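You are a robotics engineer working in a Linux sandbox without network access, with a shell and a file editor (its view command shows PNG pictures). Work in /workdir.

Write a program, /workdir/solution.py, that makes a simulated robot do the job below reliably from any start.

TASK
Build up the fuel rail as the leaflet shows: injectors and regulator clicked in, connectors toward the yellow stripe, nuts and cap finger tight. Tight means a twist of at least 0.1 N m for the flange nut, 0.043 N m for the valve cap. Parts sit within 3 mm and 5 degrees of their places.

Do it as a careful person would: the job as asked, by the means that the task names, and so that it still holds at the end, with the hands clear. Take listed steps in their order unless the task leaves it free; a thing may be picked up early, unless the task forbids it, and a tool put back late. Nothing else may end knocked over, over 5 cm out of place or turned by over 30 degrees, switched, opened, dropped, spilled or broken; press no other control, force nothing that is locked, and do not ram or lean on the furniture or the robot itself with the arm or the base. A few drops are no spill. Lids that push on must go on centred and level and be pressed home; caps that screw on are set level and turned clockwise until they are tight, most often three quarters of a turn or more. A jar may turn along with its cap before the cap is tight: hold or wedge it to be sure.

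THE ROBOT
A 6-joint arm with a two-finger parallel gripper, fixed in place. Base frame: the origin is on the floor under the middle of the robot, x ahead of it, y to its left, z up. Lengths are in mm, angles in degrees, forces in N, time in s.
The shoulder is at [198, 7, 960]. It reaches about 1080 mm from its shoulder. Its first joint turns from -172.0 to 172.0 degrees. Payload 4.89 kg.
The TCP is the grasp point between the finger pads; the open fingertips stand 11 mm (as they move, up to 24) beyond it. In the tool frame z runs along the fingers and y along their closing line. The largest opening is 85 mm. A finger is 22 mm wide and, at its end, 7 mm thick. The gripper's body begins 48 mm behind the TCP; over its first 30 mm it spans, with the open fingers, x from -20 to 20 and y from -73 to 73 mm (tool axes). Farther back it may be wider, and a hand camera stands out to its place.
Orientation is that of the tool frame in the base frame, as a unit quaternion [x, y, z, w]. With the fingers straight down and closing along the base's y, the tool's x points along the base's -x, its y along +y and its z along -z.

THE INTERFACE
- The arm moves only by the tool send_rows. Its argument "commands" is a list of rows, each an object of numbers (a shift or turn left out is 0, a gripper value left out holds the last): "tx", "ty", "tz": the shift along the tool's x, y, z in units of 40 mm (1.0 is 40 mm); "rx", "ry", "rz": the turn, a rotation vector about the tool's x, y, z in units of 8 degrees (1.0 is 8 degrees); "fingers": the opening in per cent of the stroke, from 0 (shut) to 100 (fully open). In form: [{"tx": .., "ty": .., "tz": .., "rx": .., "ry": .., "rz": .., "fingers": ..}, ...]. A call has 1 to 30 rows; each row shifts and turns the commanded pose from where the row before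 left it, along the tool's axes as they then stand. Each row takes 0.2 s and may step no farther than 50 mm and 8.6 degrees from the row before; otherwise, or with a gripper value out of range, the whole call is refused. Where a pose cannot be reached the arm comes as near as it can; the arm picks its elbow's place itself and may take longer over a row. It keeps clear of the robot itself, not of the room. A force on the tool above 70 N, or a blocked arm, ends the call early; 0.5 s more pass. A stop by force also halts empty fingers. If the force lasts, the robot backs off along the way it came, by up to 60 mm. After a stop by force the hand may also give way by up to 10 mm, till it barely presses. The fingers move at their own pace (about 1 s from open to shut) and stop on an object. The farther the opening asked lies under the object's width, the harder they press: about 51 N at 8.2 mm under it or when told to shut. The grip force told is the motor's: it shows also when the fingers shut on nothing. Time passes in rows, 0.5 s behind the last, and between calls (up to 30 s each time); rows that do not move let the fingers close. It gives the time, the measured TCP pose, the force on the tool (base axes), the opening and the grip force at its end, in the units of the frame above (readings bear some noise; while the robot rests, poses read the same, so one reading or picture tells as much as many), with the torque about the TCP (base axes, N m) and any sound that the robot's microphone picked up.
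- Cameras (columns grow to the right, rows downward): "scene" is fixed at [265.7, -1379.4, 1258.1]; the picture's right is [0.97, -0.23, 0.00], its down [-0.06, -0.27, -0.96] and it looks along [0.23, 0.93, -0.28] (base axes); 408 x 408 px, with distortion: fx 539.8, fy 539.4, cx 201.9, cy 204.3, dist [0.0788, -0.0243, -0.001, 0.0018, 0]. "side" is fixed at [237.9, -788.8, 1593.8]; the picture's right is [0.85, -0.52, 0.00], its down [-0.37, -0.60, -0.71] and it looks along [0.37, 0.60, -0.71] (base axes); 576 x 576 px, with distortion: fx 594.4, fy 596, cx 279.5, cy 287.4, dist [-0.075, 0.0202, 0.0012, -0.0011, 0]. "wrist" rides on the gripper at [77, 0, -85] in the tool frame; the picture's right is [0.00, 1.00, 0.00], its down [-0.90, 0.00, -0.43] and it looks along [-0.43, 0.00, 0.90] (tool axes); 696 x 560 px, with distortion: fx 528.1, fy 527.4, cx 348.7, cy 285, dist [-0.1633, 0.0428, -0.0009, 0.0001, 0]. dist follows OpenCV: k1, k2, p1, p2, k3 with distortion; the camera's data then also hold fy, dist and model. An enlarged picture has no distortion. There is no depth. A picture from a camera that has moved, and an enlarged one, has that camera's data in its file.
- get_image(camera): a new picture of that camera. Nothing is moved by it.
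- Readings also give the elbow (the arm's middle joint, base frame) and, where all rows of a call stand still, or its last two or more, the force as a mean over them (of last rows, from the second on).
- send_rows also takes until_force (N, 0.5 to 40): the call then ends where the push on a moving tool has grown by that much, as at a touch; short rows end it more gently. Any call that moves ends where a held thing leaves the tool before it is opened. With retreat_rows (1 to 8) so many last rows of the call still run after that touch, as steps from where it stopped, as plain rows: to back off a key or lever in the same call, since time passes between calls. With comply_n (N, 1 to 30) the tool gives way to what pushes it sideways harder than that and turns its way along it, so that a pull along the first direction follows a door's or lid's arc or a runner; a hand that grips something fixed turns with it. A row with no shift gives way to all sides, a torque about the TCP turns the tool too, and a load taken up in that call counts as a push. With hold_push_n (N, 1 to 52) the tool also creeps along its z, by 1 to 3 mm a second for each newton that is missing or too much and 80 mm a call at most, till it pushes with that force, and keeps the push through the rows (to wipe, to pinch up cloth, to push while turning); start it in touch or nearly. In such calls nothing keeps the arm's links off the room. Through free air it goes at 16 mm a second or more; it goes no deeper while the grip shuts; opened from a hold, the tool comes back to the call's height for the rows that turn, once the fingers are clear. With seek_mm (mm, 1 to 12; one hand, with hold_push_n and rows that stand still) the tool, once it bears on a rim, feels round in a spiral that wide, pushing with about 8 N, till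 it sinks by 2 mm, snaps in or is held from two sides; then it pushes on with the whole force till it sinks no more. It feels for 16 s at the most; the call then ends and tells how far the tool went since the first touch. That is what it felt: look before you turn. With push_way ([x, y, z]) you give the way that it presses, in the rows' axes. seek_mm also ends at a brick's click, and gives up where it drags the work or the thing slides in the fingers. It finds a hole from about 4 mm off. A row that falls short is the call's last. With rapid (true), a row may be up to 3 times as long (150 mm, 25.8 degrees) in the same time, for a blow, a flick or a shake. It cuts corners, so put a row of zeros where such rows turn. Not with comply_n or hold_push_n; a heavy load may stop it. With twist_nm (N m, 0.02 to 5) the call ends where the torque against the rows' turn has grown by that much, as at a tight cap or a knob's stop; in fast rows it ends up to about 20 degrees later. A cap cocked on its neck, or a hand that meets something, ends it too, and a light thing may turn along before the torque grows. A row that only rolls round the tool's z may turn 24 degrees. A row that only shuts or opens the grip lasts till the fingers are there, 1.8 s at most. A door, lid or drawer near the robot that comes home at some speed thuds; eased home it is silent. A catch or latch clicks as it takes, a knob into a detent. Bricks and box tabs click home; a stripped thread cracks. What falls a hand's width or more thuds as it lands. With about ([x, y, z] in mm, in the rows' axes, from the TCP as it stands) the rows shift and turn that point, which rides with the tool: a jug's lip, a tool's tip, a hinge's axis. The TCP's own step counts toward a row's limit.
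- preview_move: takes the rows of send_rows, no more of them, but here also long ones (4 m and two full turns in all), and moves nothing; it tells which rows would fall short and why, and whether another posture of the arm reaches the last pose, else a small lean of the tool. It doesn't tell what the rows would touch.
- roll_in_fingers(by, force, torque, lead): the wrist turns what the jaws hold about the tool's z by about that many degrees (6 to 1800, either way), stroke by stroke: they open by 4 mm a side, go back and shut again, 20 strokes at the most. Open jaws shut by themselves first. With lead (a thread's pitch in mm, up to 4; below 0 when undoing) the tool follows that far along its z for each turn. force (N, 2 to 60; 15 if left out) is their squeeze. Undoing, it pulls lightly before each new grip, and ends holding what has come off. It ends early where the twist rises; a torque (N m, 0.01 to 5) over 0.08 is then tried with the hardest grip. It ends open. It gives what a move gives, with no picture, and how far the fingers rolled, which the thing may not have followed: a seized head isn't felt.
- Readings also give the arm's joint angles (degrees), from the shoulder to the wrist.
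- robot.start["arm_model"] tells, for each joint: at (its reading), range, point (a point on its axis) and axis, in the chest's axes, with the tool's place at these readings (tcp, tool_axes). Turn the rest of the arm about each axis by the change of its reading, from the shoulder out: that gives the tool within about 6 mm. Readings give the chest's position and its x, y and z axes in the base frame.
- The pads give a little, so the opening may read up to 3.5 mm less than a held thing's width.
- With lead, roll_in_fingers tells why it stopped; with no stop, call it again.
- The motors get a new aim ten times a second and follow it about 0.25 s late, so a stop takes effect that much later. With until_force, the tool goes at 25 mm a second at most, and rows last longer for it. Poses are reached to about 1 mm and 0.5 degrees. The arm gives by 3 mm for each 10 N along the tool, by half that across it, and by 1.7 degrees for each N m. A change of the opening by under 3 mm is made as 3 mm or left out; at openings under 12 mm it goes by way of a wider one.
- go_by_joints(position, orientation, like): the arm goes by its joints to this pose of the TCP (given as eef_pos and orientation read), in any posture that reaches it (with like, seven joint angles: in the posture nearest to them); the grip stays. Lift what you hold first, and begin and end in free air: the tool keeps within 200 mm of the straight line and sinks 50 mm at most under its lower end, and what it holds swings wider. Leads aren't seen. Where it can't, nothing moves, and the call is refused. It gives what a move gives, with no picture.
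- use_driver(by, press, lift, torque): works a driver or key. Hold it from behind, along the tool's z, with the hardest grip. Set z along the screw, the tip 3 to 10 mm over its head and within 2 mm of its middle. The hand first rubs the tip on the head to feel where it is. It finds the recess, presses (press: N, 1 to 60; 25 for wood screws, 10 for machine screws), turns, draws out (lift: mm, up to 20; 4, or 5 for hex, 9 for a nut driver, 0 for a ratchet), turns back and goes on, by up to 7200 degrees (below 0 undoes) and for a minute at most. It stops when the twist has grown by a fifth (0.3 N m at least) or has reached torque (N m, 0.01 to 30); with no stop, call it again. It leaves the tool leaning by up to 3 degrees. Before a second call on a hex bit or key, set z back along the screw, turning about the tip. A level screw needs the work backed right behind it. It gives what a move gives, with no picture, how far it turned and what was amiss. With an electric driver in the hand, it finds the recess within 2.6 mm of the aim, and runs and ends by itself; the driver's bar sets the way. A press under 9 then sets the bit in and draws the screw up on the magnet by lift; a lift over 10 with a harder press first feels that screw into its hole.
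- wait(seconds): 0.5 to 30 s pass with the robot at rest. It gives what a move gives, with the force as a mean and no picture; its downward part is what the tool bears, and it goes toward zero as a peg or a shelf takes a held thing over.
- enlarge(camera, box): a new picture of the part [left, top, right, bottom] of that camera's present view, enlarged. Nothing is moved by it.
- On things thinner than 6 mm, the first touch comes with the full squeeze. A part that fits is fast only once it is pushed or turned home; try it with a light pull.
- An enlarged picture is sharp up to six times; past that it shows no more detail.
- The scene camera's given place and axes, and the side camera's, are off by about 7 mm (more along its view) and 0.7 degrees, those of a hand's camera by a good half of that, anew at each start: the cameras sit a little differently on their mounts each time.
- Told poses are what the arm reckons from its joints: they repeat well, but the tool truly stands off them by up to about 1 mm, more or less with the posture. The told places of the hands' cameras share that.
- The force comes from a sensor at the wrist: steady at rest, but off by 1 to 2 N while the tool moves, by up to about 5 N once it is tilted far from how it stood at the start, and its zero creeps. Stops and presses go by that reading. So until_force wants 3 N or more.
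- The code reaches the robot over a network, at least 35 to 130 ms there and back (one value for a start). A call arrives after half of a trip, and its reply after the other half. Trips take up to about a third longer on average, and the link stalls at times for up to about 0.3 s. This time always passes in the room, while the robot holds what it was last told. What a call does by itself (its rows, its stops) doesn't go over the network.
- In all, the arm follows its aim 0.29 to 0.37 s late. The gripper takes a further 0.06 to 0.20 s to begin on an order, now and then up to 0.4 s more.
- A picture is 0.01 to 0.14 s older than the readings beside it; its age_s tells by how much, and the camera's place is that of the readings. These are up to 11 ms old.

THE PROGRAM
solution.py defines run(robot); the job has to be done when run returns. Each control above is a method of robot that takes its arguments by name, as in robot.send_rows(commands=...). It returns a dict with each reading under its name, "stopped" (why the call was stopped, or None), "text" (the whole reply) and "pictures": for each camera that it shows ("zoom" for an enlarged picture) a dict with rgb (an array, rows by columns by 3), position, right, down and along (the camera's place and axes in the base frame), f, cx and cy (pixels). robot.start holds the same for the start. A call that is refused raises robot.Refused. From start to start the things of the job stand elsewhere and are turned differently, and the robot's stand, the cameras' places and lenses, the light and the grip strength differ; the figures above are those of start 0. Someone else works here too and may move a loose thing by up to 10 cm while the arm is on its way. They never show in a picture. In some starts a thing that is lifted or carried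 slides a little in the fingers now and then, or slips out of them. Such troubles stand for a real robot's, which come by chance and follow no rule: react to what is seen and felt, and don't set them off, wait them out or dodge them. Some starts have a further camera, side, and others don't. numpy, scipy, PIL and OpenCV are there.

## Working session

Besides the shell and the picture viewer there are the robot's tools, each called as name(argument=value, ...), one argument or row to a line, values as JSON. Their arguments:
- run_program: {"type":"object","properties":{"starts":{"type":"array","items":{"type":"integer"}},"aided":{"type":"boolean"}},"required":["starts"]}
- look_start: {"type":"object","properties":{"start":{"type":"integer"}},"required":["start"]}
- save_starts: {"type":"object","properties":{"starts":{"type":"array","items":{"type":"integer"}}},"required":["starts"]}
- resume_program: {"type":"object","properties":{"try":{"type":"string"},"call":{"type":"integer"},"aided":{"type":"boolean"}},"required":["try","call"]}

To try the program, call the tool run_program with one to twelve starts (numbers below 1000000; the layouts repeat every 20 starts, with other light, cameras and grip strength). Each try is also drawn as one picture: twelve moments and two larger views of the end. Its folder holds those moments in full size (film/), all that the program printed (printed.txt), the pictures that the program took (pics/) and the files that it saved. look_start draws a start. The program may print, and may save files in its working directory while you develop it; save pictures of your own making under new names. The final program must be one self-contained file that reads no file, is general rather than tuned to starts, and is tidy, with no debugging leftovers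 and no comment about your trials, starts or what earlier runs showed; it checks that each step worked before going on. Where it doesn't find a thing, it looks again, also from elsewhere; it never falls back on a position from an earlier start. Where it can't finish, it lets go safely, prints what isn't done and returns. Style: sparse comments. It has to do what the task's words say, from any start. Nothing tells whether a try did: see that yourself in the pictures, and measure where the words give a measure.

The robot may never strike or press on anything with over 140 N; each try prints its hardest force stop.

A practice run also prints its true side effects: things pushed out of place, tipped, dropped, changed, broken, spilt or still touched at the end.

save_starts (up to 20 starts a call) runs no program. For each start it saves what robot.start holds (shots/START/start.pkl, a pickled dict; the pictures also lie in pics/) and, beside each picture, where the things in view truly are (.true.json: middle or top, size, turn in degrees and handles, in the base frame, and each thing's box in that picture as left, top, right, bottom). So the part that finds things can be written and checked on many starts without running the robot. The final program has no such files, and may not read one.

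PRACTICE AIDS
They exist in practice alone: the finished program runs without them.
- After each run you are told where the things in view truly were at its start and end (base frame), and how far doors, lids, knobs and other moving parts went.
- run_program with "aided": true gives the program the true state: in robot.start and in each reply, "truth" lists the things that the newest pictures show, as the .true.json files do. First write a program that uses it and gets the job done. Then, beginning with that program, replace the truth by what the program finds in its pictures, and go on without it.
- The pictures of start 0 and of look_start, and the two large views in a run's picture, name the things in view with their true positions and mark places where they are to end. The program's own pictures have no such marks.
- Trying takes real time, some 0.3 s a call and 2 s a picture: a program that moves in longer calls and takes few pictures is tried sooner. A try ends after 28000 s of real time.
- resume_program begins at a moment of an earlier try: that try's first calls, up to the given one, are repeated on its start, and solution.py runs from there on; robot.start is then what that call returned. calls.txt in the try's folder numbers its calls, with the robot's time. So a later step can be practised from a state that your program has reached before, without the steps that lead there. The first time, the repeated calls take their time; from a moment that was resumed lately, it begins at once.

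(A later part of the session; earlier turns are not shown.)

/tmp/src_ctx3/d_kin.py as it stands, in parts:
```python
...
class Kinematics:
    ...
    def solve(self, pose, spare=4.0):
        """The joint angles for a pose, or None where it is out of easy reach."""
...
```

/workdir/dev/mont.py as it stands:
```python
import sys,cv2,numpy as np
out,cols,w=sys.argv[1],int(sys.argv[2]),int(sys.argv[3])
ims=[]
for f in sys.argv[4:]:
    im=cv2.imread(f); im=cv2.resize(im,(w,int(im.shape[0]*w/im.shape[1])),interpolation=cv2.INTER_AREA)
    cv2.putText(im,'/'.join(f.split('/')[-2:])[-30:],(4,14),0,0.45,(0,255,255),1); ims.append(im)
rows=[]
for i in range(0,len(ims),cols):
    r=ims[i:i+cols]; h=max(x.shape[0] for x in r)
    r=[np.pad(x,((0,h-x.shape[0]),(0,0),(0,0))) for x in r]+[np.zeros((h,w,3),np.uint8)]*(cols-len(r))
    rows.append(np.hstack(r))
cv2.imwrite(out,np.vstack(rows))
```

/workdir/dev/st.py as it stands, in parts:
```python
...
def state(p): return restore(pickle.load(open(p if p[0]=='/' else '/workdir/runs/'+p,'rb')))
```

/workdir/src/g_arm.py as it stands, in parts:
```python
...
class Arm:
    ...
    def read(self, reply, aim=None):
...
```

```bash
cd /workdir && cat src/f_find.py; cat dev/st.py dev/why.py dev/x_all.py dev/hook.py
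```

```text
def refine(shape, pose, views, others, reaches, spread):
    """Fits a shape to its edges in some pictures; gives the pose, and its agreement with them."""
    def posed(x):
        return pose @ shift(shape.middle) @ nudge(x) @ shift(-shape.middle)

    x, spread = np.zeros(6), np.array(spread, float)
    for reach in reaches:
        matches = [match_edges(view, shape, posed(x), others(view), reach) for view in views]
        weights = np.concatenate([m.weights for m in matches])
        if weights.sum() < 5:
            return pose, 0.0, 0.0
        tolerance = max(reach / 3, 0.12, 0.4 / max(m.scale for m in matches))
        x = least_squares(lambda x: np.concatenate([m.misses(posed(x)) for m in matches]), weights, spread, tolerance, x)
    return posed(x), *agreement(matches, posed(x))


def agreement(matches, pose):
    """The share of the edge points that were found in their places, and their number."""
    good = sum(m.weights[np.abs(m.misses(pose)) < max(0.3, 0.7 / m.scale)].sum() for m in matches)
    sought = max(sum(m.sought for m in matches), 20)
    return good / sought, sought


def overlap(thing, view, screens):
    """How much of its coloured patch the picture and the model of a thing have in common."""
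    corners = view.project(thing.solids.corners.reshape(-1, 3))
    pixels = np.stack(np.meshgrid(*np.linspace(corners.min(0), corners.max(0), 50).T), -1).reshape(-1, 2)
    rays = view.rays(pixels)
    depth, stuff = thing.solids.cast(view.eye, rays)
    shown = view.shows(pixels) & (depth < screens.cast(view.eye, rays)[0])
    expected, seen = stuff == thing.kind.mark, sample(view.tints[thing.kind.mark], pixels[None])[0] > 0.5
    return np.sum(shown & expected & seen) / max(np.sum(shown & (expected | seen)), 1)


def outline(view, solids, grow=0.0):
    """The mask of the pixels that the bodies cover, grown by some mm."""
    mask = np.zeros(view.size[::-1], np.uint8)
    for corners, middle in zip(solids.corners, solids.balls[:, :3]):
        corners = np.vstack([corners, (corners + np.roll(corners, 1, 0)) / 2])
        if ((corners - view.eye) @ view.camera[:3, 2]).min() > 10:
            hull = cv2.convexHull(view.project(corners).round().astype(np.int32))
            cv2.fillConvexPoly(mask, hull, 1)
            cv2.polylines(mask, [hull], True, 1, 1 + int(2 * grow * view.focal[0] / norm(middle - view.eye)))
    return mask > 0


class Evidence:
    """For each stuff and pixel of a picture, how much it speaks for that stuff where no known thing accounts for it."""

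    def __init__(self, view, screens, known):
        tints, light = view.tints, -0.9 * view.tints[BLACK]
        dark = np.maximum(ramp(-light, 0.45, 0.85) * tints[STEEL], ramp(-light, 1, 1.4)) * (1 - tints[GREEN]) * (1 - tints[BLUE])
        looks = {**tints, BLACK: dark, STEEL: tints[STEEL] * (1 - dark * 0.7), WHITE: tints[STEEL] * ramp(light, 0, 0.2)}
        maps = np.stack([looks[stuff] - 0.4 for stuff in sorted(looks)])
        for alike in ([STEEL, BLACK, WHITE], [BRASS, YELLOW], [GREEN], [BLUE]):
            taken = outline(view, known.only(np.isin(known.stuff, alike)), 1.5)
            maps[alike] = np.where(taken, np.minimum(maps[alike], -0.01), maps[alike])
        self.view, self.maps = view, np.pad(maps * ~outline(view, screens, 1), ((0, 0), (1, 1), (1, 1)))

    def patches(self, kind, level):
        """The middles of the patches of colour that may belong to this kind."""
        view = self.view
        mask = (self.maps[kind.mark, 1:-1, 1:-1] > 0).astype(np.uint8)
        scale = view.focal[0] / norm(view.on_level(view.size / 2, level) - view.eye)
        kernel = cv2.getStructuringElement(cv2.MORPH_ELLIPSE, (int(2 * scale) * 2 + 1,) * 2)
        mask = cv2.morphologyEx(mask, cv2.MORPH_CLOSE, kernel)
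        if kind.mark == WHITE:
            mask = cv2.morphologyEx(mask, cv2.MORPH_OPEN, kernel, iterations=4)
        _, labels, stats, middles = cv2.connectedComponentsWithStats(mask)
        deep = self.maps[YELLOW, 1:-1, 1:-1] > -0.1 if kind.mark == BRASS else mask
        for count, core, pixel in zip(stats[1:, 4], np.bincount(labels.ravel(), deep.ravel())[1:], middles[1:]):
            size = ((view.on_level(pixel, level) - view.eye) @ view.camera[:3, 2] / view.focal[0]) ** 2
            if kind.area[0] < count * size < kind.area[1] and core * size > kind.area[0] / 3:
                yield pixel

    def likeness(self, shape, axes, origins):
        """For many poses, how well the colours agree, how much of the shape is in sight, and how much could be."""
        skin = probes(shape)
        points = skin[:, :3] @ axes.transpose(0, 2, 1) + origins[:, None]
        facing = np.maximum(((skin[:, 3:6] @ axes.transpose(0, 2, 1)) * unit(self.view.eye - points)).sum(-1), 0)
        pixels = np.clip(self.view.project(points).round().astype(int) + 1, 0, self.view.size + 1)
        votes = self.maps[skin[:, 6].astype(int), pixels[..., 1], pixels[..., 0]]
        return (votes * facing) @ skin[:, 7], ((votes != 0) * facing) @ skin[:, 7], facing @ skin[:, 7]


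@lru_cache(None)
def probes(shape):
    """A few skin points of each stuff, weighted so that small coloured patches count."""
    rows = []
    for stuff in np.unique(shape.skin[:, 6]):
        skin = shape.skin[shape.skin[:, 6] == stuff]
        share = skin[:, 7].sum() / shape.skin[:, 7].sum()
        count = int(30 + share * max(220, skin[:, 7].sum() / 120))
        picked = np.random.default_rng(0).choice(len(skin), count, p=skin[:, 7] / skin[:, 7].sum())
        rows.append(np.c_[skin[picked, :7], np.full(count, skin[:, 7].sum() / count / share ** 0.3)])
    return np.vstack(rows)


def best_poses(kind, evidence, axes, origins, count):
    """The few distinct poses that agree best with the colours, each slid and turned on the bench to agree better."""
    def score(axes, origins):
        return sum(e.likeness(kind.shape, axes, origins)[0] for e in evidence)

    middle, picked = kind.shape.middle, []
    for i in np.argsort(-score(axes, origins))[:200]:
        pose = frame(axes[i], origins[i])
        if len(picked) < count and all(apart(kind, pose, other)[1] > 50 for other in picked):
            picked.append(pose)
    for pose in picked:
        for size, (move, turn) in product((1, 0.5, 0.2), ((X, 0), (Y, 0), (0 * X, 12))):
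            steps = size * np.array([0, *np.linspace(-1, 1, 12)])[:, None]
            axes = Rotation.from_rotvec(steps * turn * Z, degrees=True).as_matrix() @ pose[:3, :3]
            way = spin(Z, bearing(pose[:3, 0] if pose[2, 2] > 0.99 or kind in (RAIL, LEAFLET) else pose[:3, 2]))[:3, :3] @ move
            origins = carry(pose, middle) + steps * way * 0.3 * kind.shape.radius - axes @ middle
            best = np.argmax(score(axes, origins))
            pose = frame(axes[best], origins[best])
        yield pose


def apart(kind, a, b):
    """How far two poses of a kind lie apart, in mm and degrees, its symmetry aside."""
    distance = norm(carry(a, kind.shape.middle) - carry(b, kind.shape.middle))
    roll = abs(wrap(bearing(a[:3, :3].T @ b[:3, 0]), kind.period)) if kind.period else 0
    return distance, max(angle_between(a[:3, 2], b[:3, 2]), roll)


def foot(kind, pose):
    return carry(pose, kind.shape.points)[:, 2].min()


def slid(kind, pose, view, level):
    """The pose, moved along the line of sight until the thing's foot is at this level."""
    sight = carry(pose, kind.shape.middle) - view.eye
    return shift(sight * (level - foot(kind, pose)) / sight[2]) @ pose


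def turned_like(kind, pose, other):
    """Of the poses in which the thing looks the same, the one nearest to another."""
    roll = bearing(pose[:3, :3].T @ other[:3, 0])
    return pose @ spin(Z, kind.period * round(roll / kind.period) if kind.period else roll)


class Scene:
    """What is known of the bench and the things on it."""

    def __init__(self):
        self.level = BENCH
        self.things = []
        self.fences = []

    def first(self, kind):
        return next((thing for thing in self.things if thing.kind is kind), None)

    def loose(self, kind):
        return [thing for thing in self.things if thing.kind is kind and not thing.fitted]

    def lacks(self, kind):
        return sum(thing.kind is kind for thing in self.things) < NEEDED.get(kind, 1)

    def solids(self, without=None):
        return Solids.join([thing.solids for thing in self.things if thing is not without])

    def top(self):
        return slab((-3000, 3000), (-3000, 3000), (-100, 0), shift(self.level * Z))

    def hindrances(self, without=None):
        return Solids.join([self.solids(without), *self.fences])

    def obstacles(self, without=None):
        return Solids.join([self.top(), self.hindrances(without)])

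    def screens(self, without=None):
        """For a picture, the bodies that may hide a thing in it."""
        solids = self.solids(without)
        return lambda view: Solids.join([solids, view.hand])

    def evidence(self, view, without=None):
        leaflet = [thing.solids for thing in self.things if thing.kind is LEAFLET]
        return Evidence(view, Solids.join([view.hand, *leaflet]), self.solids(without))

    def on_bench(self, point):
        manifold = self.first(MANIFOLD)
        if manifold is None:
            return True
        x, y, _ = carry(inverse(manifold.pose), point)
        return abs(x) < WORK_SIDE and WORK_FRONT < y < WORK_BACK

    def floor(self, kind, view, pixel):
        """The height of what a thing seen at this pixel rests on."""
        if kind is RAIL or not kind.rests:
            return self.level
        under = Solids.join([self.top(), *(thing.solids for thing in self.things if not thing.kind.rests)])
        under = under.only(under.balls[:, 2] < self.level + 50)
        ray = view.rays(pixel)
        return max(self.level, view.eye[2] + ray[2] * min(under.cast(view.eye, ray[None])[0][0], 3000) - 12)

    def settle(self, kind, pose, views, without=None, rough=3.0, spread=None):
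        """The thing at the pose near this one that fits the pictures."""
        reaches, screens = [r for r in (12, 6, 3, 2, 1.3, 0.8) if r <= rough] + [0.5], self.screens(without)
        spread = spread or ((4, 4, 4, 8, 8, 8) if kind.rests else (20, 20, 0.7, 0.01, 0.01, 10))
        thing = Thing(kind, *refine(kind.shape, pose, views, screens, reaches, spread))
        thing.seen_from = norm(thing.middle - views[0].eye)
        if kind is INJECTOR:
            thing.colours = overlap(thing, views[0], screens(views[0]))
        return thing

    def polish(self, thing, view, without=None):
        """The best fit among those that start turned from this one."""
        kind = thing.kind
        for _ in range(3):
            starts = [thing.pose @ variant for variant in kind.variants]
            if kind is RAIL:
                starts = [slid(kind, pose, view, self.level) for pose in starts]
            best = max((self.settle(kind, pose, [view], without) for pose in starts), key=lambda t: t.merit)
            if best.merit < 1.1 * thing.merit:
                return max(best, thing, key=lambda t: t.merit)
            thing = best
        return thing

    def rest(self, thing, view):
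        """Makes good what a single picture leaves open: the thing's distance, and a slight tilt."""
        kind, middle = thing.kind, thing.middle
        if angle_between(thing.pose[:3, 2], Z) < (8 if kind is RAIL else 5):
            thing.pose = pointing(Z, thing.pose[:3, 0], middle) @ shift(-kind.shape.middle)
        if foot(kind, thing.pose) < self.level + 3:
            thing.pose = slid(kind, thing.pose, view, self.level)
        return thing

    def guesses(self, kind, evidence, pixel):
        """For each way in which it may rest, the likeliest poses of a thing seen at this pixel."""
        view = evidence.view
        ray, floor = view.rays(pixel), self.floor(kind, view, pixel)
        offsets, corners = np.array(list(product(*kind.leeway, [0]))), kind.shape.solids.corners.reshape(-1, 3)
        for axes in kind.turns:
            anchors = axes @ np.array(kind.anchor, float)
            heights = floor + anchors[:, 2] - (axes[:, 2] @ corners.T).min(1)
            origins = view.eye + np.outer((heights - view.eye[2]) / ray[2], ray) - anchors
            origins = (origins[:, None] + offsets @ axes.transpose(0, 2, 1)).reshape(-1, 3)
            yield from best_poses(kind, [evidence], np.repeat(axes, len(offsets), 0), origins, 2)

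    def spot(self, kind, view, without=None, near=None, within=130.0):
        """The things of this kind that a picture shows, besides the known ones, the clearest first."""
        evidence, found, large = self.evidence(view, without), [], kind.shape.radius > 50
        for pixel in evidence.patches(kind, self.level + 15):
            point = view.on_level(pixel, self.level + 15)
            if self.on_bench(point) and (near is None or norm((point - near)[:2]) < within):
                thing = max((self.settle(kind, pose, [view], without, 6 if large else 3)
                             for pose in self.guesses(kind, evidence, pixel)), key=lambda t: t.merit)
                if kind.rests:
                    thing = self.polish(thing, view, without)
                votes, seen, whole = np.ravel(evidence.likeness(kind.shape, thing.pose[None, :3, :3], thing.pose[None, :3, 3]))
                thing.quality *= ramp(votes / max(seen, 1), -0.1, 0.15) * ramp(seen / whole, 0.3, 0.7)
                found.append(thing)
        return sorted(found, key=lambda thing: -thing.quality)

    def gone(self, thing, view):
        """Whether a picture shows that a loose thing is not where it was."""
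        if thing.fitted or not thing.kind.rests:
            return False
        evidence = self.evidence(view, thing)
        votes, seen, whole = np.ravel(evidence.likeness(thing.kind.shape, thing.pose[None, :3, :3], thing.pose[None, :3, 3]))
        hidden = self.solids(thing).cast(view.eye, unit(thing.middle - view.eye)[None])[0][0] < norm(thing.middle - view.eye)
        return seen > 0.7 * whole and votes < -0.25 * seen and not hidden

    def find_leaflet(self, views):
        manifold = self.first(MANIFOLD).pose
        evidence = [self.evidence(view) for view in views]
        poses = np.array([manifold @ shift([x, y, 0]) @ spin(Z, yaw) for x, y, yaw in
                          product(range(-240, 241, 40), range(140, 321, 20), range(-24, 25, 8))])
        pose = next(best_poses(LEAFLET, evidence, poses[:, :3, :3], poses[:, :3, 3], 1))
        return self.settle(LEAFLET, pose, views, rough=12)


def slab(xs, ys, zs, place):
    s = Shape(1000)
    s.box(xs, ys, zs, NOTHING, place)
    return s.bodies[0]


def calibrate(views, pose):
    """The manifold's pose and the camera's offset from its told place, from the manifold and the finger pads."""
    outlines, pads, nothing = manifold_shape(fine=False), pads_shape(views[0].gap), Solids.join([])
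    x, spread = np.zeros(12), np.array([5, 5, 5, 0.6, 0.6, 0.6, 30, 30, 30, 0.01, 0.01, 10])
    for reach in (12, 8, 5, 3, 2, 1.2, 0.7, 0.5):
        for view in views:
            view.camera = view.told @ nudge(x[:6])
        shape = MANIFOLD.shape if reach < 2.5 else outlines
        matches = [match_edges(view, shape, pose @ nudge(x[6:]), view.hand, reach) for view in views]
        fingers = [match_edges(view, pads, view.tool, nothing, min(reach, 5)) for view in views]

        def misses(x):
            offset, manifold = nudge(x[:6]), pose @ nudge(x[6:])
            return np.concatenate([m.misses(manifold, m.view.told @ offset) for m in matches]
                                  + [m.misses(m.view.tool, m.view.told @ offset) for m in fingers])

        weights = np.concatenate([m.weights for m in matches] + [6 * m.weights for m in fingers])
        x = least_squares(misses, weights, spread, max(0.2, reach / 3), x)
    for view in views:
        view.camera = view.told @ nudge(x[:6])
    return Thing(MANIFOLD, pose @ nudge(x[6:]), *agreement(matches, pose @ nudge(x[6:]))), nudge(x[:6])


exec(open('/workdir/dev/lib.py').read())
STATE=None
exec(open('/workdir/dev/hook.py').read().split("def picture(")[0])
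LOG[0]=sys.stdout
def state(p): return restore(pickle.load(open(p if p[0]=='/' else '/workdir/runs/'+p,'rb')))
from collections import Counter
def why(job,thing,seats,steepest,margin):
    P=job.planner; sc=job.scene; C=Counter(); obstacles=Solids.join([sc.solids(thing),*sc.fences]); goal=seats[0].pose; kind=thing.kind
    def clear(gap,poses,solids,least): return all(P.room(p,hand_shape(round(gap)).points,solids,least+1)>least for p in poses)
    for g in GRASPS[kind]:
        tool=thing.pose@g.tool
        if not(lean_of(tool)<70 and lean_of(goal@g.tool)<=steepest and abs(tool[2,1])<0.6): continue
        own=kind.shape.solids.at(thing.pose)
        if P.kinematics.solve(tool) is None: r='reach'
        elif not clear(g.width,[tool],sc.top(),1.2): r='bench'
        elif own.clearance(carry(tool,hand_shape(round(g.width+2)).points),0,1)<0: r='own'
        elif not clear(g.width,[tool],obstacles,margin): r='obst:'+min(sc.things,key=lambda t:99 if t is thing else t.solids.clearance(carry(tool,hand_shape(round(g.width)).points))).kind.name
        elif not P.opening(kind,thing.pose,g,LIFT,obstacles,margin): r='way'
        else: r='ok' if any(P.opening(kind,s.pose,g,s.entry+LIFT,obstacles,1.0) for s in seats) else 'seat'
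        C[g.width,r]+=1
    return sorted(C.items())
_run, _Job = run, Job
def run(robot):
    global Job
    job = begin(robot); Job = lambda r: job
    try: _run(job.robot)
    except Exception: print(traceback.format_exc()); say(traceback.format_exc())
    finally: Job = _Job
    print('robot time', job.robot.last['time_s'], 'calls', job.robot.n)
# ---------------------------------------------------------------- DEV
import pickle, time, os, base64, traceback
np.set_printoptions(precision=2, suppress=True, linewidth=200)
LOG = [None]
def say(*a):
    print(*a, file=LOG[0], flush=True)
class Spy:
    def __init__(self, robot, n=0):
        self._r = robot; self.start = robot.start; self.Refused = robot.Refused; self.n = n; self.last = robot.start
        self.log = LOG[0] = open('log.txt', 'w'); self.shots = {}
    def __getattr__(self, name):
        f = getattr(self._r, name)
        def call(**k):
            r = f(**k); self.n += 1
            a = {x: (len(y) if x == 'commands' and 'fingers' not in y[0] else [round(y[0]['fingers'] * OPEN / 100, 1)] if x == 'commands' else np.round(y, 2).tolist() if not isinstance(y, str) else y) for x, y in k.items() if x != 'push_way'}
            if 'eef_pos' in r:
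                self.last = r
                extra = [l for l in r['text'].split('\n') if not l.split(':')[0] in ('time_s', 'eef_pos', 'orientation', 'force', 'wrist_torque', 'finger_gap', 'grasp_force', 'joint angles', 'elbow', 'chest position', 'chest axes') and not l.startswith('joints allow')]
                say(self.n, r['time_s'], name.replace('send_rows', 'rows'), *(f'{x}={y}' for x, y in a.items()), '->', r['eef_pos'], 'F', r['force'], 'gap', r['finger_gap'], r['grasp_force'], 'STOP' if r['stopped'] else '', '|', ' '.join(e for e in extra if not e.startswith('mean f')).replace('the force on the tool changed by as much as was asked; the commanded pose now lies on the row\'s line, as far along as the tool got', 'touch'))
            else:
                for p in r.get('pictures', {}).values():
                    self.shots[self.n] = dict({x: y for x, y in p.items() if x != 'rgb'}, eef_pos=self.last['eef_pos'], orientation=self.last['orientation'], gap=self.last['finger_gap'], truth=r.get('truth'))
                    pickle.dump(self.shots, open('shots.pkl', 'wb'))
            return r
        return call
KINDS = {k.name: k for k in (MANIFOLD, LEAFLET, *WANTED)}
def dump(job):
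    T = job.scene.things
    ix = lambda t: None if t is None or t not in T else T.index(t)
    seat = lambda s: s and (ix(s.host), s.place, s.entry, s.final)
    return dict(n=job.robot.n, level=job.scene.level, fences=[vars(f) for f in job.scene.fences], bench=job.bench, offset=job.offset, held=ix(job.held), hold=job.hold, aim=job.arm.aim,
                things=[dict(vars(t), kind=t.kind.name, seat=seat(t.seat), tried=[vars(g) for g in t.tried]) for t in T], kin=vars(job.planner.kinematics),
                lens={k: v for k, v in vars(job.lens).items() if k not in ('rgb', 'tints', 'hand')},
                more={k: v for k, v in vars(job).items() if isinstance(v, (int, float, str, np.ndarray, dict))})
def checkpoint(job):
    pickle.dump(dump(job), open(f'state_{job.robot.n}.pkl', 'wb')); say('## checkpoint', job.robot.n)
def restore(S, robot=None):
    job = Job.__new__(Job); job.robot = robot; job.scene = sc = Scene(); sc.level = S['level']; sc.fences = [Solids(**f) for f in S['fences']]
    sc.things = [Thing(**dict(t, kind=KINDS[t['kind']], seat=None, tried=tuple(Grasp(**g) for g in t.get('tried', ())))) for t in S['things']]
    for t, d in zip(sc.things, S['things']):
        if d['seat']: t.seat = Seat(sc.things[d['seat'][0]], *d['seat'][1:])
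    job.arm = Arm(robot) if robot else Arm.__new__(Arm); job.arm.aim = S['aim']
    if not robot: job.arm.pose = S['aim']; job.arm.gap = OPEN
    job.planner = Planner.__new__(Planner); job.planner.scene = sc; job.planner.kinematics = k = Kinematics.__new__(Kinematics); vars(k).update(S['kin'])
    job.planner.stand = slab((-120, 120), (-120, 120), (-1000, 60), shift(k.base))
    job.lens = View.__new__(View); vars(job.lens).update(S['lens']); job.eyes = {s: [] for s in STATIONS}; vars(job).update(S['more'])
    job.missed = S['more'].get('missed'); job.bench, job.offset, job.hold = S['bench'], S['offset'], S['hold']; job.held = None if S['held'] is None else sc.things[S['held']]
    return job
def begin(robot):
    if STATE:
        S = pickle.loads(base64.b64decode(STATE)); return restore(S, Spy(robot, S['n']))
    return Job(Spy(robot))
def tell(job):
    M = job.scene.first(MANIFOLD).pose
    for t in job.scene.things:
        say('  ', t.kind.name, t.middle.round(1), 'm', carry(inverse(M), t.middle).round(1), 'tilt %.1f q %.2f' % (angle_between(t.pose[:3, 2], Z), t.quality), 'fitted' * t.fitted)
def picture(view, items, name):
    im = np.clip(view.rgb[..., ::-1], 0, 255).astype(np.uint8).copy()
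    allso = Solids.join([s.solids.at(p) for s, p in items] + [view.hand])
    for s, p in items:
        scale = view.focal[0] / norm(carry(p, s.middle) - view.eye)
        rows = s.edges(carry(inverse(p), view.eye), 7 / scale); P = carry(p, rows[:, :3])
        vis = allso.cast(view.eye, unit(P - view.eye))[0] > np.linalg.norm(P - view.eye, axis=1) - 0.5 - 2 * rows[:, 6]
        for u in view.project(P[vis]):
            if abs(u).max() < 5000: cv2.circle(im, (int(u[0] * 16), int(u[1] * 16)), 20, (255, 0, 255), -1, cv2.LINE_AA, 4)
    cv2.putText(im, name, (5, 25), 0, 0.9, (0, 0, 255), 2); cv2.imwrite(f'o_{name}.jpg', im)
def wrapped(cls, name):
    def deco(g):
        f = getattr(cls, name); setattr(cls, name, lambda self, *a, **k: g(f, self, *a, **k))
    return deco
LAST = {}
@wrapped(Worker, 'look')
def _(f, self, *a):
    LAST['view'] = f(self, *a); return LAST['view']
_refine = refine
def refine(*a):
    r = _refine(*a); LAST['q'] = max(LAST.get('q', 0), r[1]); return r
@wrapped(Worker, 'locate')
def _(f, self, thing):
    old = thing.pose; LAST['q'] = 0; t0 = time.process_time()
    try: return f(self, thing)
    finally:
        say('  locate', self.robot.n, thing.kind.name, 'q %.2f' % LAST['q'], 'moved', thing.middle - carry(old, thing.kind.shape.middle), difference(old, thing.pose)[3:], 'foot %.1f' % foot(thing.kind, thing.pose), 'tilt %.1f' % angle_between(thing.pose[:3, 2], Z), '%.1fs' % (time.process_time() - t0))
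        picture(LAST['view'], [(thing.kind.shape, thing.pose)], f'{self.robot.n:03d}_loc')
@wrapped(Job, 'verify')
def _(f, self, thing):
    LAST['q'] = 0; r = None
    try: r = f(self, thing); return r
    finally:
        say('  verify', self.robot.n, thing.kind.name, 'q %.2f' % LAST['q'], r and difference(thing.pose, turned_like(thing.kind, r.pose, thing.pose)))
        picture(LAST['view'], [(thing.kind.shape, (r or thing).pose)], f'{self.robot.n:03d}_ver')
@wrapped(Job, 'measure_hold')
def _(f, self, *a):
    old = self.hold; LAST['q'] = 0; m = self.held.kind.shape.middle
    try: return f(self, *a)
    finally: report_hold(self, old, m)
def report_hold(self, old, m):
    r = None; say('  hold', self.robot.n, 'q %.2f' % LAST['q'], 'shift', carry(self.hold, m) - carry(old, m), 'foot', self.hold[:3, 3] - old[:3, 3], 'turn', turn_of(self.hold @ inverse(old)))
    picture(LAST['view'], [(self.held.kind.shape, self.arm.pose @ self.hold)], f'{self.robot.n:03d}_hold'); return r
@wrapped(Job, 'measure_host')
def _(f, self, host, *a):
    old = host.pose; LAST['q'] = 0; r = f(self, host, *a)
    say('  host', self.robot.n, host.kind.name, 'q %.2f' % LAST['q'], difference(old, host.pose), 'z %.2f' % host.pose[2, 3])
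    picture(a[0][0], [(host.kind.shape, host.pose), (self.held.kind.shape, self.arm.pose @ self.hold)], f'{self.robot.n:03d}_host'); return r
@wrapped(Job, 'plan')
def _(f, self, thing, *a, **k):
    t0 = time.process_time(); t = f(self, thing, *a, **k)
    if not t: return say('  plan', thing.kind.name, 'NONE', '%.1fs' % (time.process_time() - t0))
    say('  plan', thing.kind.name, 'w', t.grasp.width, 'at', t.grasp.tool[:3, 3], 'leans %.0f %.0f' % (lean_of(thing.pose @ t.grasp.tool), lean_of(t.seat.pose @ t.grasp.tool)), 'open', t.opening, t.release, t.seat.host.kind.name, t.seat.place[:3, 3], '%.1fs' % (time.process_time() - t0)); return t
@wrapped(Job, 'offer')
def _(f, self, seat):
    goal = f(self, seat); say('  above', self.arm.pose[:3, 3] - goal[:3, 3], 'lean %.1f' % lean_of(goal)); return goal
@wrapped(Job, 'insert')
def _(f, self, seat):
    goal = f(self, seat); say('  left', self.arm.pose[:3, 3] - goal[:3, 3]); return goal
@wrapped(Worker, 'scan')
def _(f, self):
    old = list(self.scene.things); t0 = time.process_time(); f(self); T = self.scene.things
    say('  scan', self.robot.n, 'new', [(t.kind.name, round(t.quality, 2)) for t in T if t not in old], 'gone', [t.kind.name for t in old if t not in T], '%.1fs' % (time.process_time() - t0))
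@wrapped(Worker, "survey")
def _(f, self):
    if not STATE: f(self); tell(self)
@wrapped(Job, 'advance')
def _(f, self, kind):
    checkpoint(self)
    try: return f(self, kind)
    except Exception as e:
        say('#!', type(e).__name__, e); raise
```

```bash
cd /workdir && sed -n '/^6[0-9] /,$p' runs/020_start8/log.txt | cut -c1-230 | head -70; cat > /tmp/t.py <<'E'
exec(open('/workdir/dev/st.py').read())
job=state('020_start8/state_93.pkl')
K=job.planner.kinematics
print(job.arm.aim, K.solve(job.arm.aim,0), K.solve(job.arm.aim,-10), K.limits)
E
python3 /tmp/t.py
```

```text
60 111.8 rows commands=10 hold_push_n=21.12 -> [602.8, 35.3, 832.6] F [-6.0, 0.4, 22.2] gap 33.7 38.2  | 
61 112.9 rows commands=2 -> [602.6, 35.4, 832.7] F [-0.6, -0.6, 5.3] gap 33.7 38.8  | 
62 114.1 rows commands=2 -> [602.7, 35.4, 832.7] F [-1.2, 0.1, 3.5] gap 33.7 38.9  | 
63 115.2 rows commands=2 -> [602.6, 35.3, 832.6] F [-0.1, -0.4, 0.9] gap 33.7 39.5  | 
64 116.5 rows commands=[47.4] -> [602.6, 35.4, 832.6] F [-0.3, -0.2, 0.3] gap 46.9 0.1  | 
65 118.3 rows commands=5 -> [602.8, 35.7, 902.8] F [-0.5, -1.0, -0.9] gap 46.9 0.0  | 
  verify 66 injector q 0.73 [ 0.41  0.12  0.57  0.14 -0.09 -0.51]
67 120.3 rows commands=[0.0] -> [602.8, 35.6, 902.7] F [-0.5, -0.8, -0.6] gap 0.0 20.2  | 
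68 121.5 rows commands=2 -> [609.4, 34.6, 884.3] F [-0.9, -0.6, -0.3] gap 0.0 20.2  | 
69 123.1 rows commands=2 until_force=8 -> [609.6, 34.6, 870.8] F [-0.1, 0.2, 0.5] gap 0.0 20.3 STOP | stopped in row 2: touch
70 126.7 rows commands=14 hold_push_n=52 -> [609.9, 34.4, 869.7] F [-13.3, 1.6, 52.4] gap 0.0 28.8  | heard: snap
71 127.8 rows commands=2 -> [610.8, 34.3, 869.7] F [1.0, -1.8, 14.5] gap 0.0 29.2  | 
72 128.9 rows commands=2 -> [610.9, 34.2, 869.7] F [1.3, -1.4, 6.2] gap 0.0 28.5  | 
73 130.1 rows commands=2 -> [609.5, 34.4, 870.0] F [0.2, -1.3, 0.2] gap 0.0 19.6  | 
74 131.4 rows commands=3 -> [608.4, 34.9, 899.4] F [-0.9, -0.3, -0.5] gap 0.0 20.0  | 
## checkpoint 74
  plan injector w 34.1 at [ 4.17 19.1  45.24] leans 32 60 open 48.1 48.1 injector block [-25.   30.    8.8] 0.2s
  plan injector w 34.1 at [ 4.17 19.1  45.24] leans 32 60 open 48.1 48.1 injector block [-25.   30.    8.8] 0.2s
75 133.6 rows commands=[48.1] -> [608.4, 34.9, 899.3] F [-0.7, -0.3, -0.4] gap 47.5 0.1  | 
76 136.4 rows commands=10 -> [767.1, 209.4, 824.8] F [-0.7, -0.3, -1.0] gap 47.5 0.1  | 
77 137.6 rows commands=2 -> [769.2, 208.7, 825.8] F [-0.9, -0.2, -0.5] gap 47.5 0.1  | 
  locate 78 injector q 0.84 moved [-0.25  0.58  0.17] [-0.03 -0.02 -0.66] foot 738.0 tilt 91.9 2.9s
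  plan injector w 34.1 at [ 4.17 19.1  45.24] leans 32 60 open 48.1 48.1 injector block [-25.   30.    8.8] 0.2s
79 142.2 rows commands=3 -> [761.2, 216.2, 809.5] F [0.5, -0.4, -0.5] gap 47.5 0.0  | 
80 145.1 rows commands=4 until_force=8 -> [741.1, 233.1, 767.0] F [-0.4, 0.7, -0.6] gap 47.5 0.1  | 
81 147.1 rows commands=[0.0] -> [741.1, 233.0, 767.1] F [-0.3, 0.5, -0.4] gap 33.7 39.1  | 
82 148.4 rows commands=3 -> [741.1, 233.3, 807.0] F [-0.6, -0.4, -1.4] gap 33.7 38.5  | 
83 153.6 rows commands=22 -> [598.6, 276.3, 820.2] F [-1.4, -1.4, 3.2] gap 33.7 38.7  | 
  hold 84 q 0.68 shift [-0.63 -0.01  0.92] foot [-0.68  0.05  1.03] turn [-1.78  0.18 -0.84]
  host 85 injector block q 0.99 [-1.38  0.65  0.42  0.    0.    0.01] z 739.46
86 155.2 rows commands=2 -> [599.4, 275.3, 817.5] F [-2.4, -1.5, 3.0] gap 33.7 38.8  | 
87 156.5 rows commands=3 -> [599.5, 275.6, 809.9] F [-2.6, -1.6, 3.1] gap 33.7 38.5  | 
  above [ 0.38  0.44 16.06] lean 60.3
88 158.3 rows commands=2 until_force=8 -> [599.2, 275.2, 794.1] F [-2.0, -0.8, 4.1] gap 33.7 38.3 STOP | stopped in row 2: touch
89 160.0 wait seconds=1.0 -> [599.2, 275.2, 794.1] F [-1.9, -1.4, 3.6] gap 33.7 38.9  | 
  left [0.08 0.04 0.26]
90 161.1 rows commands=2 -> [599.4, 275.0, 794.9] F [-2.1, -1.8, 3.3] gap 33.7 38.7  | 
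91 162.2 rows commands=2 -> [598.9, 275.0, 795.9] F [-2.6, -1.3, 2.9] gap 33.7 38.6  | 
92 163.6 rows commands=[48.1] -> [598.9, 275.0, 795.9] F [-2.6, -1.3, 3.1] gap 48.4 0.1  | 
93 165.3 rows commands=5 -> [648.5, 310.7, 830.0] F [-2.5, -1.7, 2.6] gap 48.4 0.2  | 
## checkpoint 93
  plan injector NONE 2.7s
  plan injector NONE 3.8s
  plan injector NONE 3.7s
  plan injector NONE 3.9s
#! Trouble there is no room to take the injector
## checkpoint 93
  plan injector NONE 2.7s
  plan injector NONE 3.9s
  plan injector NONE 3.7s
  plan injector NONE 3.9s
#! Trouble there is no room to take the injector
## checkpoint 93
  plan injector NONE 2.6s
  plan injector NONE 3.8s
  plan injector NONE 3.6s
  plan injector NONE 3.8s
#! Trouble there is no room to take the injector
## checkpoint 93
  plan injector NONE 2.8s
  plan injector NONE 4.0s
  plan injector NONE 3.7s
  plan injector NONE 4.1s
#! Trouble there is no room to take the injector
## checkpoint 93
  plan injector NONE 2.8s
  plan injector NONE 4.1s
  plan injector NONE 3.8s
  plan injector NONE 4.1s
#! Trouble there is no room to take the injector
[[  0.39   0.59  -0.7  648.54]
 [  0.3   -0.8   -0.51 310.99]
 [ -0.87  -0.01  -0.49 830.38]
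 [  0.     0.     0.     1.  ]] None None [[-170.  170.]
 [ -95.  112.]
 [   2.  164.]
 [ -66.  273.]
 [-170.  170.]
 [-175.  175.]]
```

```bash
cd /workdir && cat dev/lib.py dev/ed.py dev/sum.py dev/build.sh; cat src/a_geom.py | head -106
```

```text
import sys,pickle,json
exec(''.join(open('/workdir/src/'+f).read() for f in sorted(__import__('os').listdir('/workdir/src')) if f.endswith('.py')))
np.set_printoptions(precision=2,suppress=True,linewidth=150)
NONE=Solids.join([])
def overlay(view,items,scale=1,pitch=1.0):
    im=cv2.resize(np.clip(view.rgb[...,::-1],0,255).astype(np.uint8),None,fx=scale,fy=scale,interpolation=cv2.INTER_CUBIC).copy()
    allso=Solids.join([s.solids.at(p) for s,p in items])
    for s,p in items:
        rows=s.edges(carry(inverse(p),view.eye),pitch); P=carry(p,rows[:,:3])
        if not len(P): continue
        vis=allso.cast(view.eye,unit(P-view.eye))[0]>np.linalg.norm(P-view.eye,axis=1)-0.5-2*rows[:,6]
        for u in (view.project(P[vis])+0.5)*scale-0.5:
            if abs(u).max()<5000: cv2.circle(im,(int(u[0]*16),int(u[1]*16)),16,(255,0,255),-1,cv2.LINE_AA,4)
    return im
def sheet(ims,cols,w,path='/tmp/a.png'):
    ims=[cv2.resize(i,(w,int(w*560/696)),interpolation=cv2.INTER_AREA) for i in ims]
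    while len(ims)%cols: ims.append(ims[0]*0)
    cv2.imwrite(path,np.vstack([np.hstack(ims[i:i+cols]) for i in range(0,len(ims),cols)]))
def shots(run):
    """call number -> picture dict (with tool, gap)"""
    from PIL import Image; import glob
    S=pickle.load(open(f'/workdir/runs/{run}/shots.pkl','rb'))
    F=[f for f in sorted(glob.glob(f'/workdir/runs/{run}/pics/*.png')) if '/000_' not in f]
    for (n,p),f in zip(S.items(),F[len(F)-len(S):]):
        p['file']=f
        p['tool']=frame(Rotation.from_quat(p['orientation']).as_matrix(),p['eef_pos']); p['zoom']='dist' not in p
    return S
def view_of(p,bench=None,offset=np.eye(4)):
    from PIL import Image
    rgb=np.asarray(Image.open(p['file']).convert('RGB'))
    return View(dict(p,rgb=rgb),bench_shade(rgb) if bench is None else bench,offset,p['tool'],p['gap'])
def sub(f,a,b,n=1):
    f='/workdir/'+f; s=open(f).read(); assert s.count(a)>=1,(f,a); assert n==0 or s.count(a)==1,('many',a); open(f,'w').write(s.replace(a,b))
def between(f,a,b,new):
    f='/workdir/'+f; s=open(f).read(); i=s.index(a); j=s.index(b,i); open(f,'w').write(s[:i]+new+s[j:])
A,B,C,D,E,F,G,H,I,J=['src/'+x+'.py' for x in 'a_geom b_solids c_parts d_kin e_vision f_find g_arm h_plan i_sight j_job'.split()]
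"""sum.py RUN.. : one short line for each move of a run"""
import sys,re,glob
import numpy as np
def vec(s): return np.array(s.replace(',',' ').split(),float)
for d in [d for a in sys.argv[1:] for d in sorted(glob.glob(f'/workdir/runs/{a}*'),key=lambda p:__import__('os').path.getmtime(p))]:
    print('==',d.split('/')[-1]); line='survey'; plan=''; rolled=0
    def flush():
        global line,plan,rolled
        print(line.replace('PLAN',plan)+(f' rolled {rolled:.0f}' if rolled else '')); plan=''; rolled=0
    for l in open(d+'/log.txt'):
        w=l.split(); V=[v for v in re.findall(r'\[([-0-9.e+, ]+)\]',l)]
        if not w: continue
        if l.startswith('## checkpoint'): flush(); line=f'{w[2]} PLAN'
        elif l.startswith('#!'): line+=' !!'+' '.join(w[1:])
        elif w[0]=='plan':
            m=re.match(r'\s+plan (.*) w ([\d.]+) at .* leans (\d+) (\d+) open \S+ \S+ (.*) \[',l)
            if m: plan=f'{m[1].split()[-1][:3]} w{float(m[2]):.0f} {m[3]}/{m[4]}>'+('bench' if m[5]=='manifold' and vec(V[-1])[2]<30 else m[5].split()[-1][:4])
            else: line+=' noplan'
        elif w[0]=='locate':
            q=float(w[w.index('q')+1]); e=np.linalg.norm(vec(V[0])); t=np.linalg.norm(vec(V[1]))
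            if q<.5 or e>3.5 or t>8: line+=f' loc{w[1]}(q{q} {e:.0f}mm {t:.0f}d)'
        elif w[0]=='hold':
            q=float(w[3]); e=np.linalg.norm(vec(V[0])); t=np.linalg.norm(vec(V[2]))
            if q<.48 or e>2.5 or t>3: line+=f' hold{w[1]}(q{q} {vec(V[0]).round().astype(int)} {vec(V[2]).round().astype(int)})'
        elif w[0]=='host':
            q=float(w[w.index('q')+1]); e=np.abs(vec(V[0])).max()
            if q<.45 or e>2: line+=f' host{w[1]}(q{q} {e:.1f})'
        elif w[0]=='left': v=vec(V[0]); line+=f' left{np.hypot(*v[:2]):.1f}/{v[2]:.1f}'
        elif w[0]=='verify':
            q=float(w[w.index('q')+1]); v=vec(V[0]) if V else None
            line+=f' ver(q{q}'+(f' z{v[2]:.1f}'+(f' r{v[5]:.0f}' if 'injector' in l else '') if V else ' NO')+')'
        elif w[0]=='scan': line+=' scan('+' '.join(f'{a.split()[-1][:3]}{b[1:]}' for a,b in re.findall(r"\('([a-z ]+)', (?:np.float\d+\()?([\d.]+)",l))+('' if 'gone []' in l else ' -'+l.split('gone ')[1].split(']')[0])+')'
        elif w[0].isdigit():
            if 'seek_mm' in l: line+=' SEEK'
            elif 'hold_push_n=52' in l: line+=' press'
            elif 'hold_push_n=12' in l or 'hold_push_n=6' in l: line+=' PUSH'
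            if 'heard' in l: line+=' '+l.split('heard: ')[1].split('stopped')[0].strip().replace('snap','*')
            if 'fingers rolled' in l: rolled+=float(l.split('fingers rolled: ')[1].split()[0])
            if 'STOP' in l and not any(k in l for k in ('touch','torque asked','seek_mm')): line+=f' STOP{w[0]}:'+l.split('|')[1].strip()[:70]
        elif l.startswith('Traceback'): line+=' CRASH'
    flush()
#!/bin/bash
# build.sh [dev script [state.pkl]]  -> solution.py
cd /workdir
python3 - "$@" <<'Q'
import sys,glob,base64
parts=[open(f).read().strip('\n') for f in sorted(glob.glob('src/*.py'))]
if len(sys.argv)>1:
    st=base64.b64encode(open(sys.argv[2],'rb').read()) if len(sys.argv)>2 else None
    parts+=[open('dev/hook.py').read().strip('\n'),f'STATE = {st!r}',open(sys.argv[1]).read().strip('\n')]
open('solution.py','w').write('\n\n\n'.join(parts)+'\n')
Q
python3 -c "import ast;ast.parse(open('/workdir/solution.py').read())"
"""Builds up the fuel rail: injectors, rail, flange nuts, regulator, valve cap.

Parts are found by colour in the hand camera's pictures and measured by fitting solid models
to their edges. Parts that lie on their side are stood up in the white blocks and taken anew
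from above. Lengths are in mm, angles in degrees, poses are 4 x 4 matrices.
"""
from dataclasses import dataclass
from functools import lru_cache
from itertools import islice, product

import cv2
import numpy as np
from scipy.spatial.transform import Rotation

X, Y, Z = np.eye(3)


class Trouble(Exception):
    """A step did not work out."""


# ---------------------------------------------------------------- geometry

def norm(v):
    return float(np.linalg.norm(v))


def unit(v):
    v = np.asarray(v, float)
    return v / np.maximum(np.linalg.norm(v, axis=-1, keepdims=True), 1e-9)


def frame(axes=np.eye(3), origin=(0, 0, 0)):
    pose = np.eye(4)
    pose[:3, :3], pose[:3, 3] = axes, origin
    return pose


def shift(v):
    return frame(origin=v)


def spin(axis, angle):
    return frame(Rotation.from_rotvec(unit(axis) * angle, degrees=True).as_matrix())


def nudge(step):
    return frame(Rotation.from_rotvec(step[3:6], degrees=True).as_matrix(), step[:3])


def inverse(pose):
    return frame(pose[:3, :3].T, -pose[:3, :3].T @ pose[:3, 3])


def carry(pose, points):
    return np.asarray(points, float) @ pose[:3, :3].T + pose[:3, 3]


def pointing(z, x=None, origin=(0, 0, 0)):
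    """The frame with this z axis whose x axis is nearest to x."""
    z = unit(z)
    if x is None or norm(np.cross(z, x)) < 1e-6:
        x = X if abs(z[0]) < 0.9 else Y
    y = unit(np.cross(z, x))
    return frame(np.column_stack([np.cross(y, z), y, z]), origin)


def turn_of(pose):
    return Rotation.from_matrix(pose[:3, :3]).as_rotvec(degrees=True)


def difference(a, b):
    """Shift and turn from pose a to pose b, in the axes of a."""
    step = inverse(a) @ b
    return np.r_[step[:3, 3], turn_of(step)]


def angle_between(a, b):
    return float(np.degrees(np.arccos(np.clip(unit(a) @ unit(b), -1, 1))))


def heading(angle):
    a = np.radians(angle)
    return np.stack([np.cos(a), np.sin(a), np.zeros_like(a)], -1)


def bearing(v):
    return float(np.degrees(np.arctan2(v[1], v[0])))


def wrap(angle, period=360.0):
    return (angle + period / 2) % period - period / 2


def ball(point, radius):
    """Some points all round a point."""
    return point + radius * unit([way for way in product((-1, 0, 1), repeat=3) if any(way)])


def straight(a, b, step=10.0, turn=4.0):
    """Poses on the straight way from a to b, without a."""
    d = difference(a, b)
    n = int(max(1, np.ceil(norm(d[:3]) / step), np.ceil(norm(d[3:]) / turn)))
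    return [a @ nudge(d * i / n) for i in range(1, n + 1)]
```

```bash
cd /workdir && ls runs/020_start8 runs/020_start8/film; tail -5 runs/020_start8/log.txt | cut -c1-250; cat runs/020_start8/printed.txt | tail -30
```

```text
runs/020_start8:
calls.txt
film
film.png
log.txt
o_033_loc.jpg
o_039_hold.jpg
o_040_host.jpg
o_048_loc.jpg
o_054_hold.jpg
o_055_host.jpg
o_066_ver.jpg
o_078_loc.jpg
o_084_hold.jpg
o_085_host.jpg
pics
printed.txt
shots.pkl
solution.py
state_30.pkl
state_46.pkl
state_74.pkl
state_93.pkl

runs/020_start8/film:
00_0s.png
01_11s.png
02_26s.png
03_48s.png
04_67s.png
05_79s.png
06_92s.png
07_104s.png
08_118s.png
09_142s.png
10_162s.png
11_201s.png
  plan injector NONE 4.1s
  plan injector NONE 3.9s
#! Trouble there is no room to take the injector
94 198.7 rows commands=12 -> [472.1, 218.3, 1068.6] F [-2.1, -1.7, 1.9] gap 48.4 0.0  | 
95 200.6 rows commands=[85.2] -> [472.1, 218.2, 1068.5] F [-2.2, -1.6, 1.9] gap 85.1 0.0  | 
Setback: there is no room to take the injector.
Setback: there is no room to take the injector.
Setback: there is no room to take the injector.
Setback: there is no room to take the injector.
Setback: there is no room to take the injector.
Setback: there is no room to take the injector.
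Setback: there is no room to take the injector.
Setback: there is no room to take the injector.
Setback: there is no room to take the injector.
Stopped: there is no room to take the injector.
Not fitted: 3 x injector, 1 x rail, 2 x flange nut, 1 x regulator, 1 x valve cap
robot time 200.6 calls 95
```

```bash
cd /workdir && python3 dev/mont.py /tmp/a.png 2 700 runs/020_start8/film/10_162s.png runs/020_start8/film/11_201s.png runs/020_start8/o_084_hold.jpg runs/020_start8/o_085_host.jpg
```

```text
(no output)
```

View /tmp/a.png

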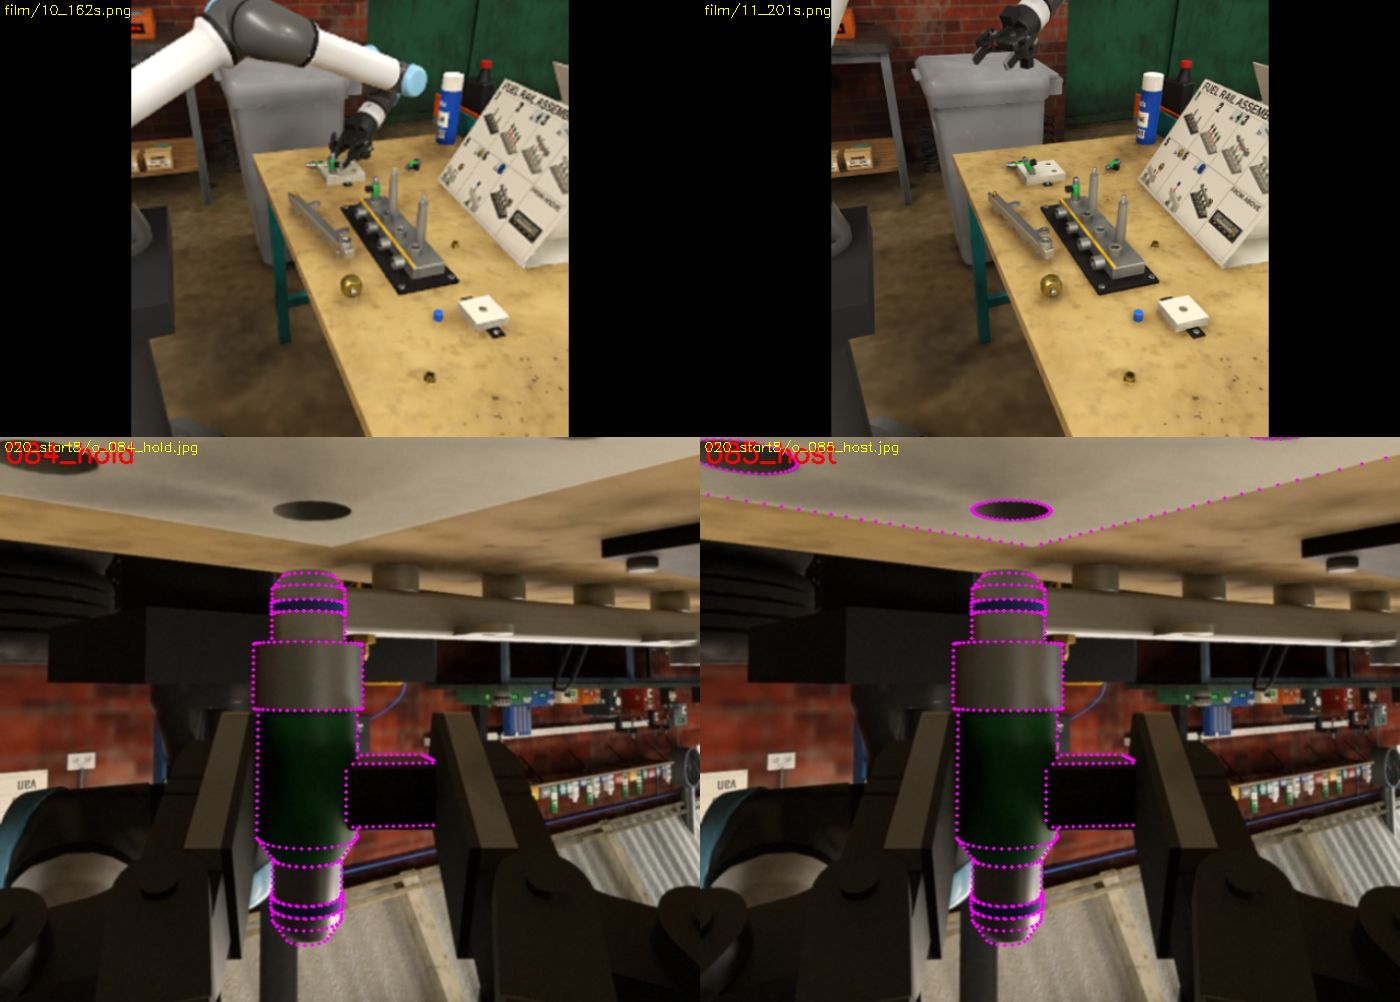

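```bash
cd /workdir && python3 - <<'E'
import cv2,numpy as np
ims=[cv2.imread(f'runs/020_start8/film/{n}.png') for n in ('10_162s','11_201s')]
print(ims[0].shape)
h,w=ims[0].shape[:2]
out=[cv2.resize(i[int(.27*h):int(.47*h),int(.36*w):int(.62*w)],None,fx=6*408/w,fy=6*408/w,interpolation=cv2.INTER_CUBIC) for i in ims]
cv2.imwrite('/tmp/a.png',np.hstack(out))
E
grep -n "^8[6-9]\|^9[0-5]" runs/020_start8/calls.txt | cut -c1-300
```

```text
(400, 640, 3)
86:86 155.2 s send_rows
87:87 156.5 s send_rows
88:88 158.3 s send_rows
89:89 160.0 s wait
90:90 161.1 s send_rows
91:91 162.2 s send_rows
92:92 163.6 s send_rows
93:93 165.3 s send_rows
94:94 198.7 s send_rows
95:95 200.6 s send_rows
```

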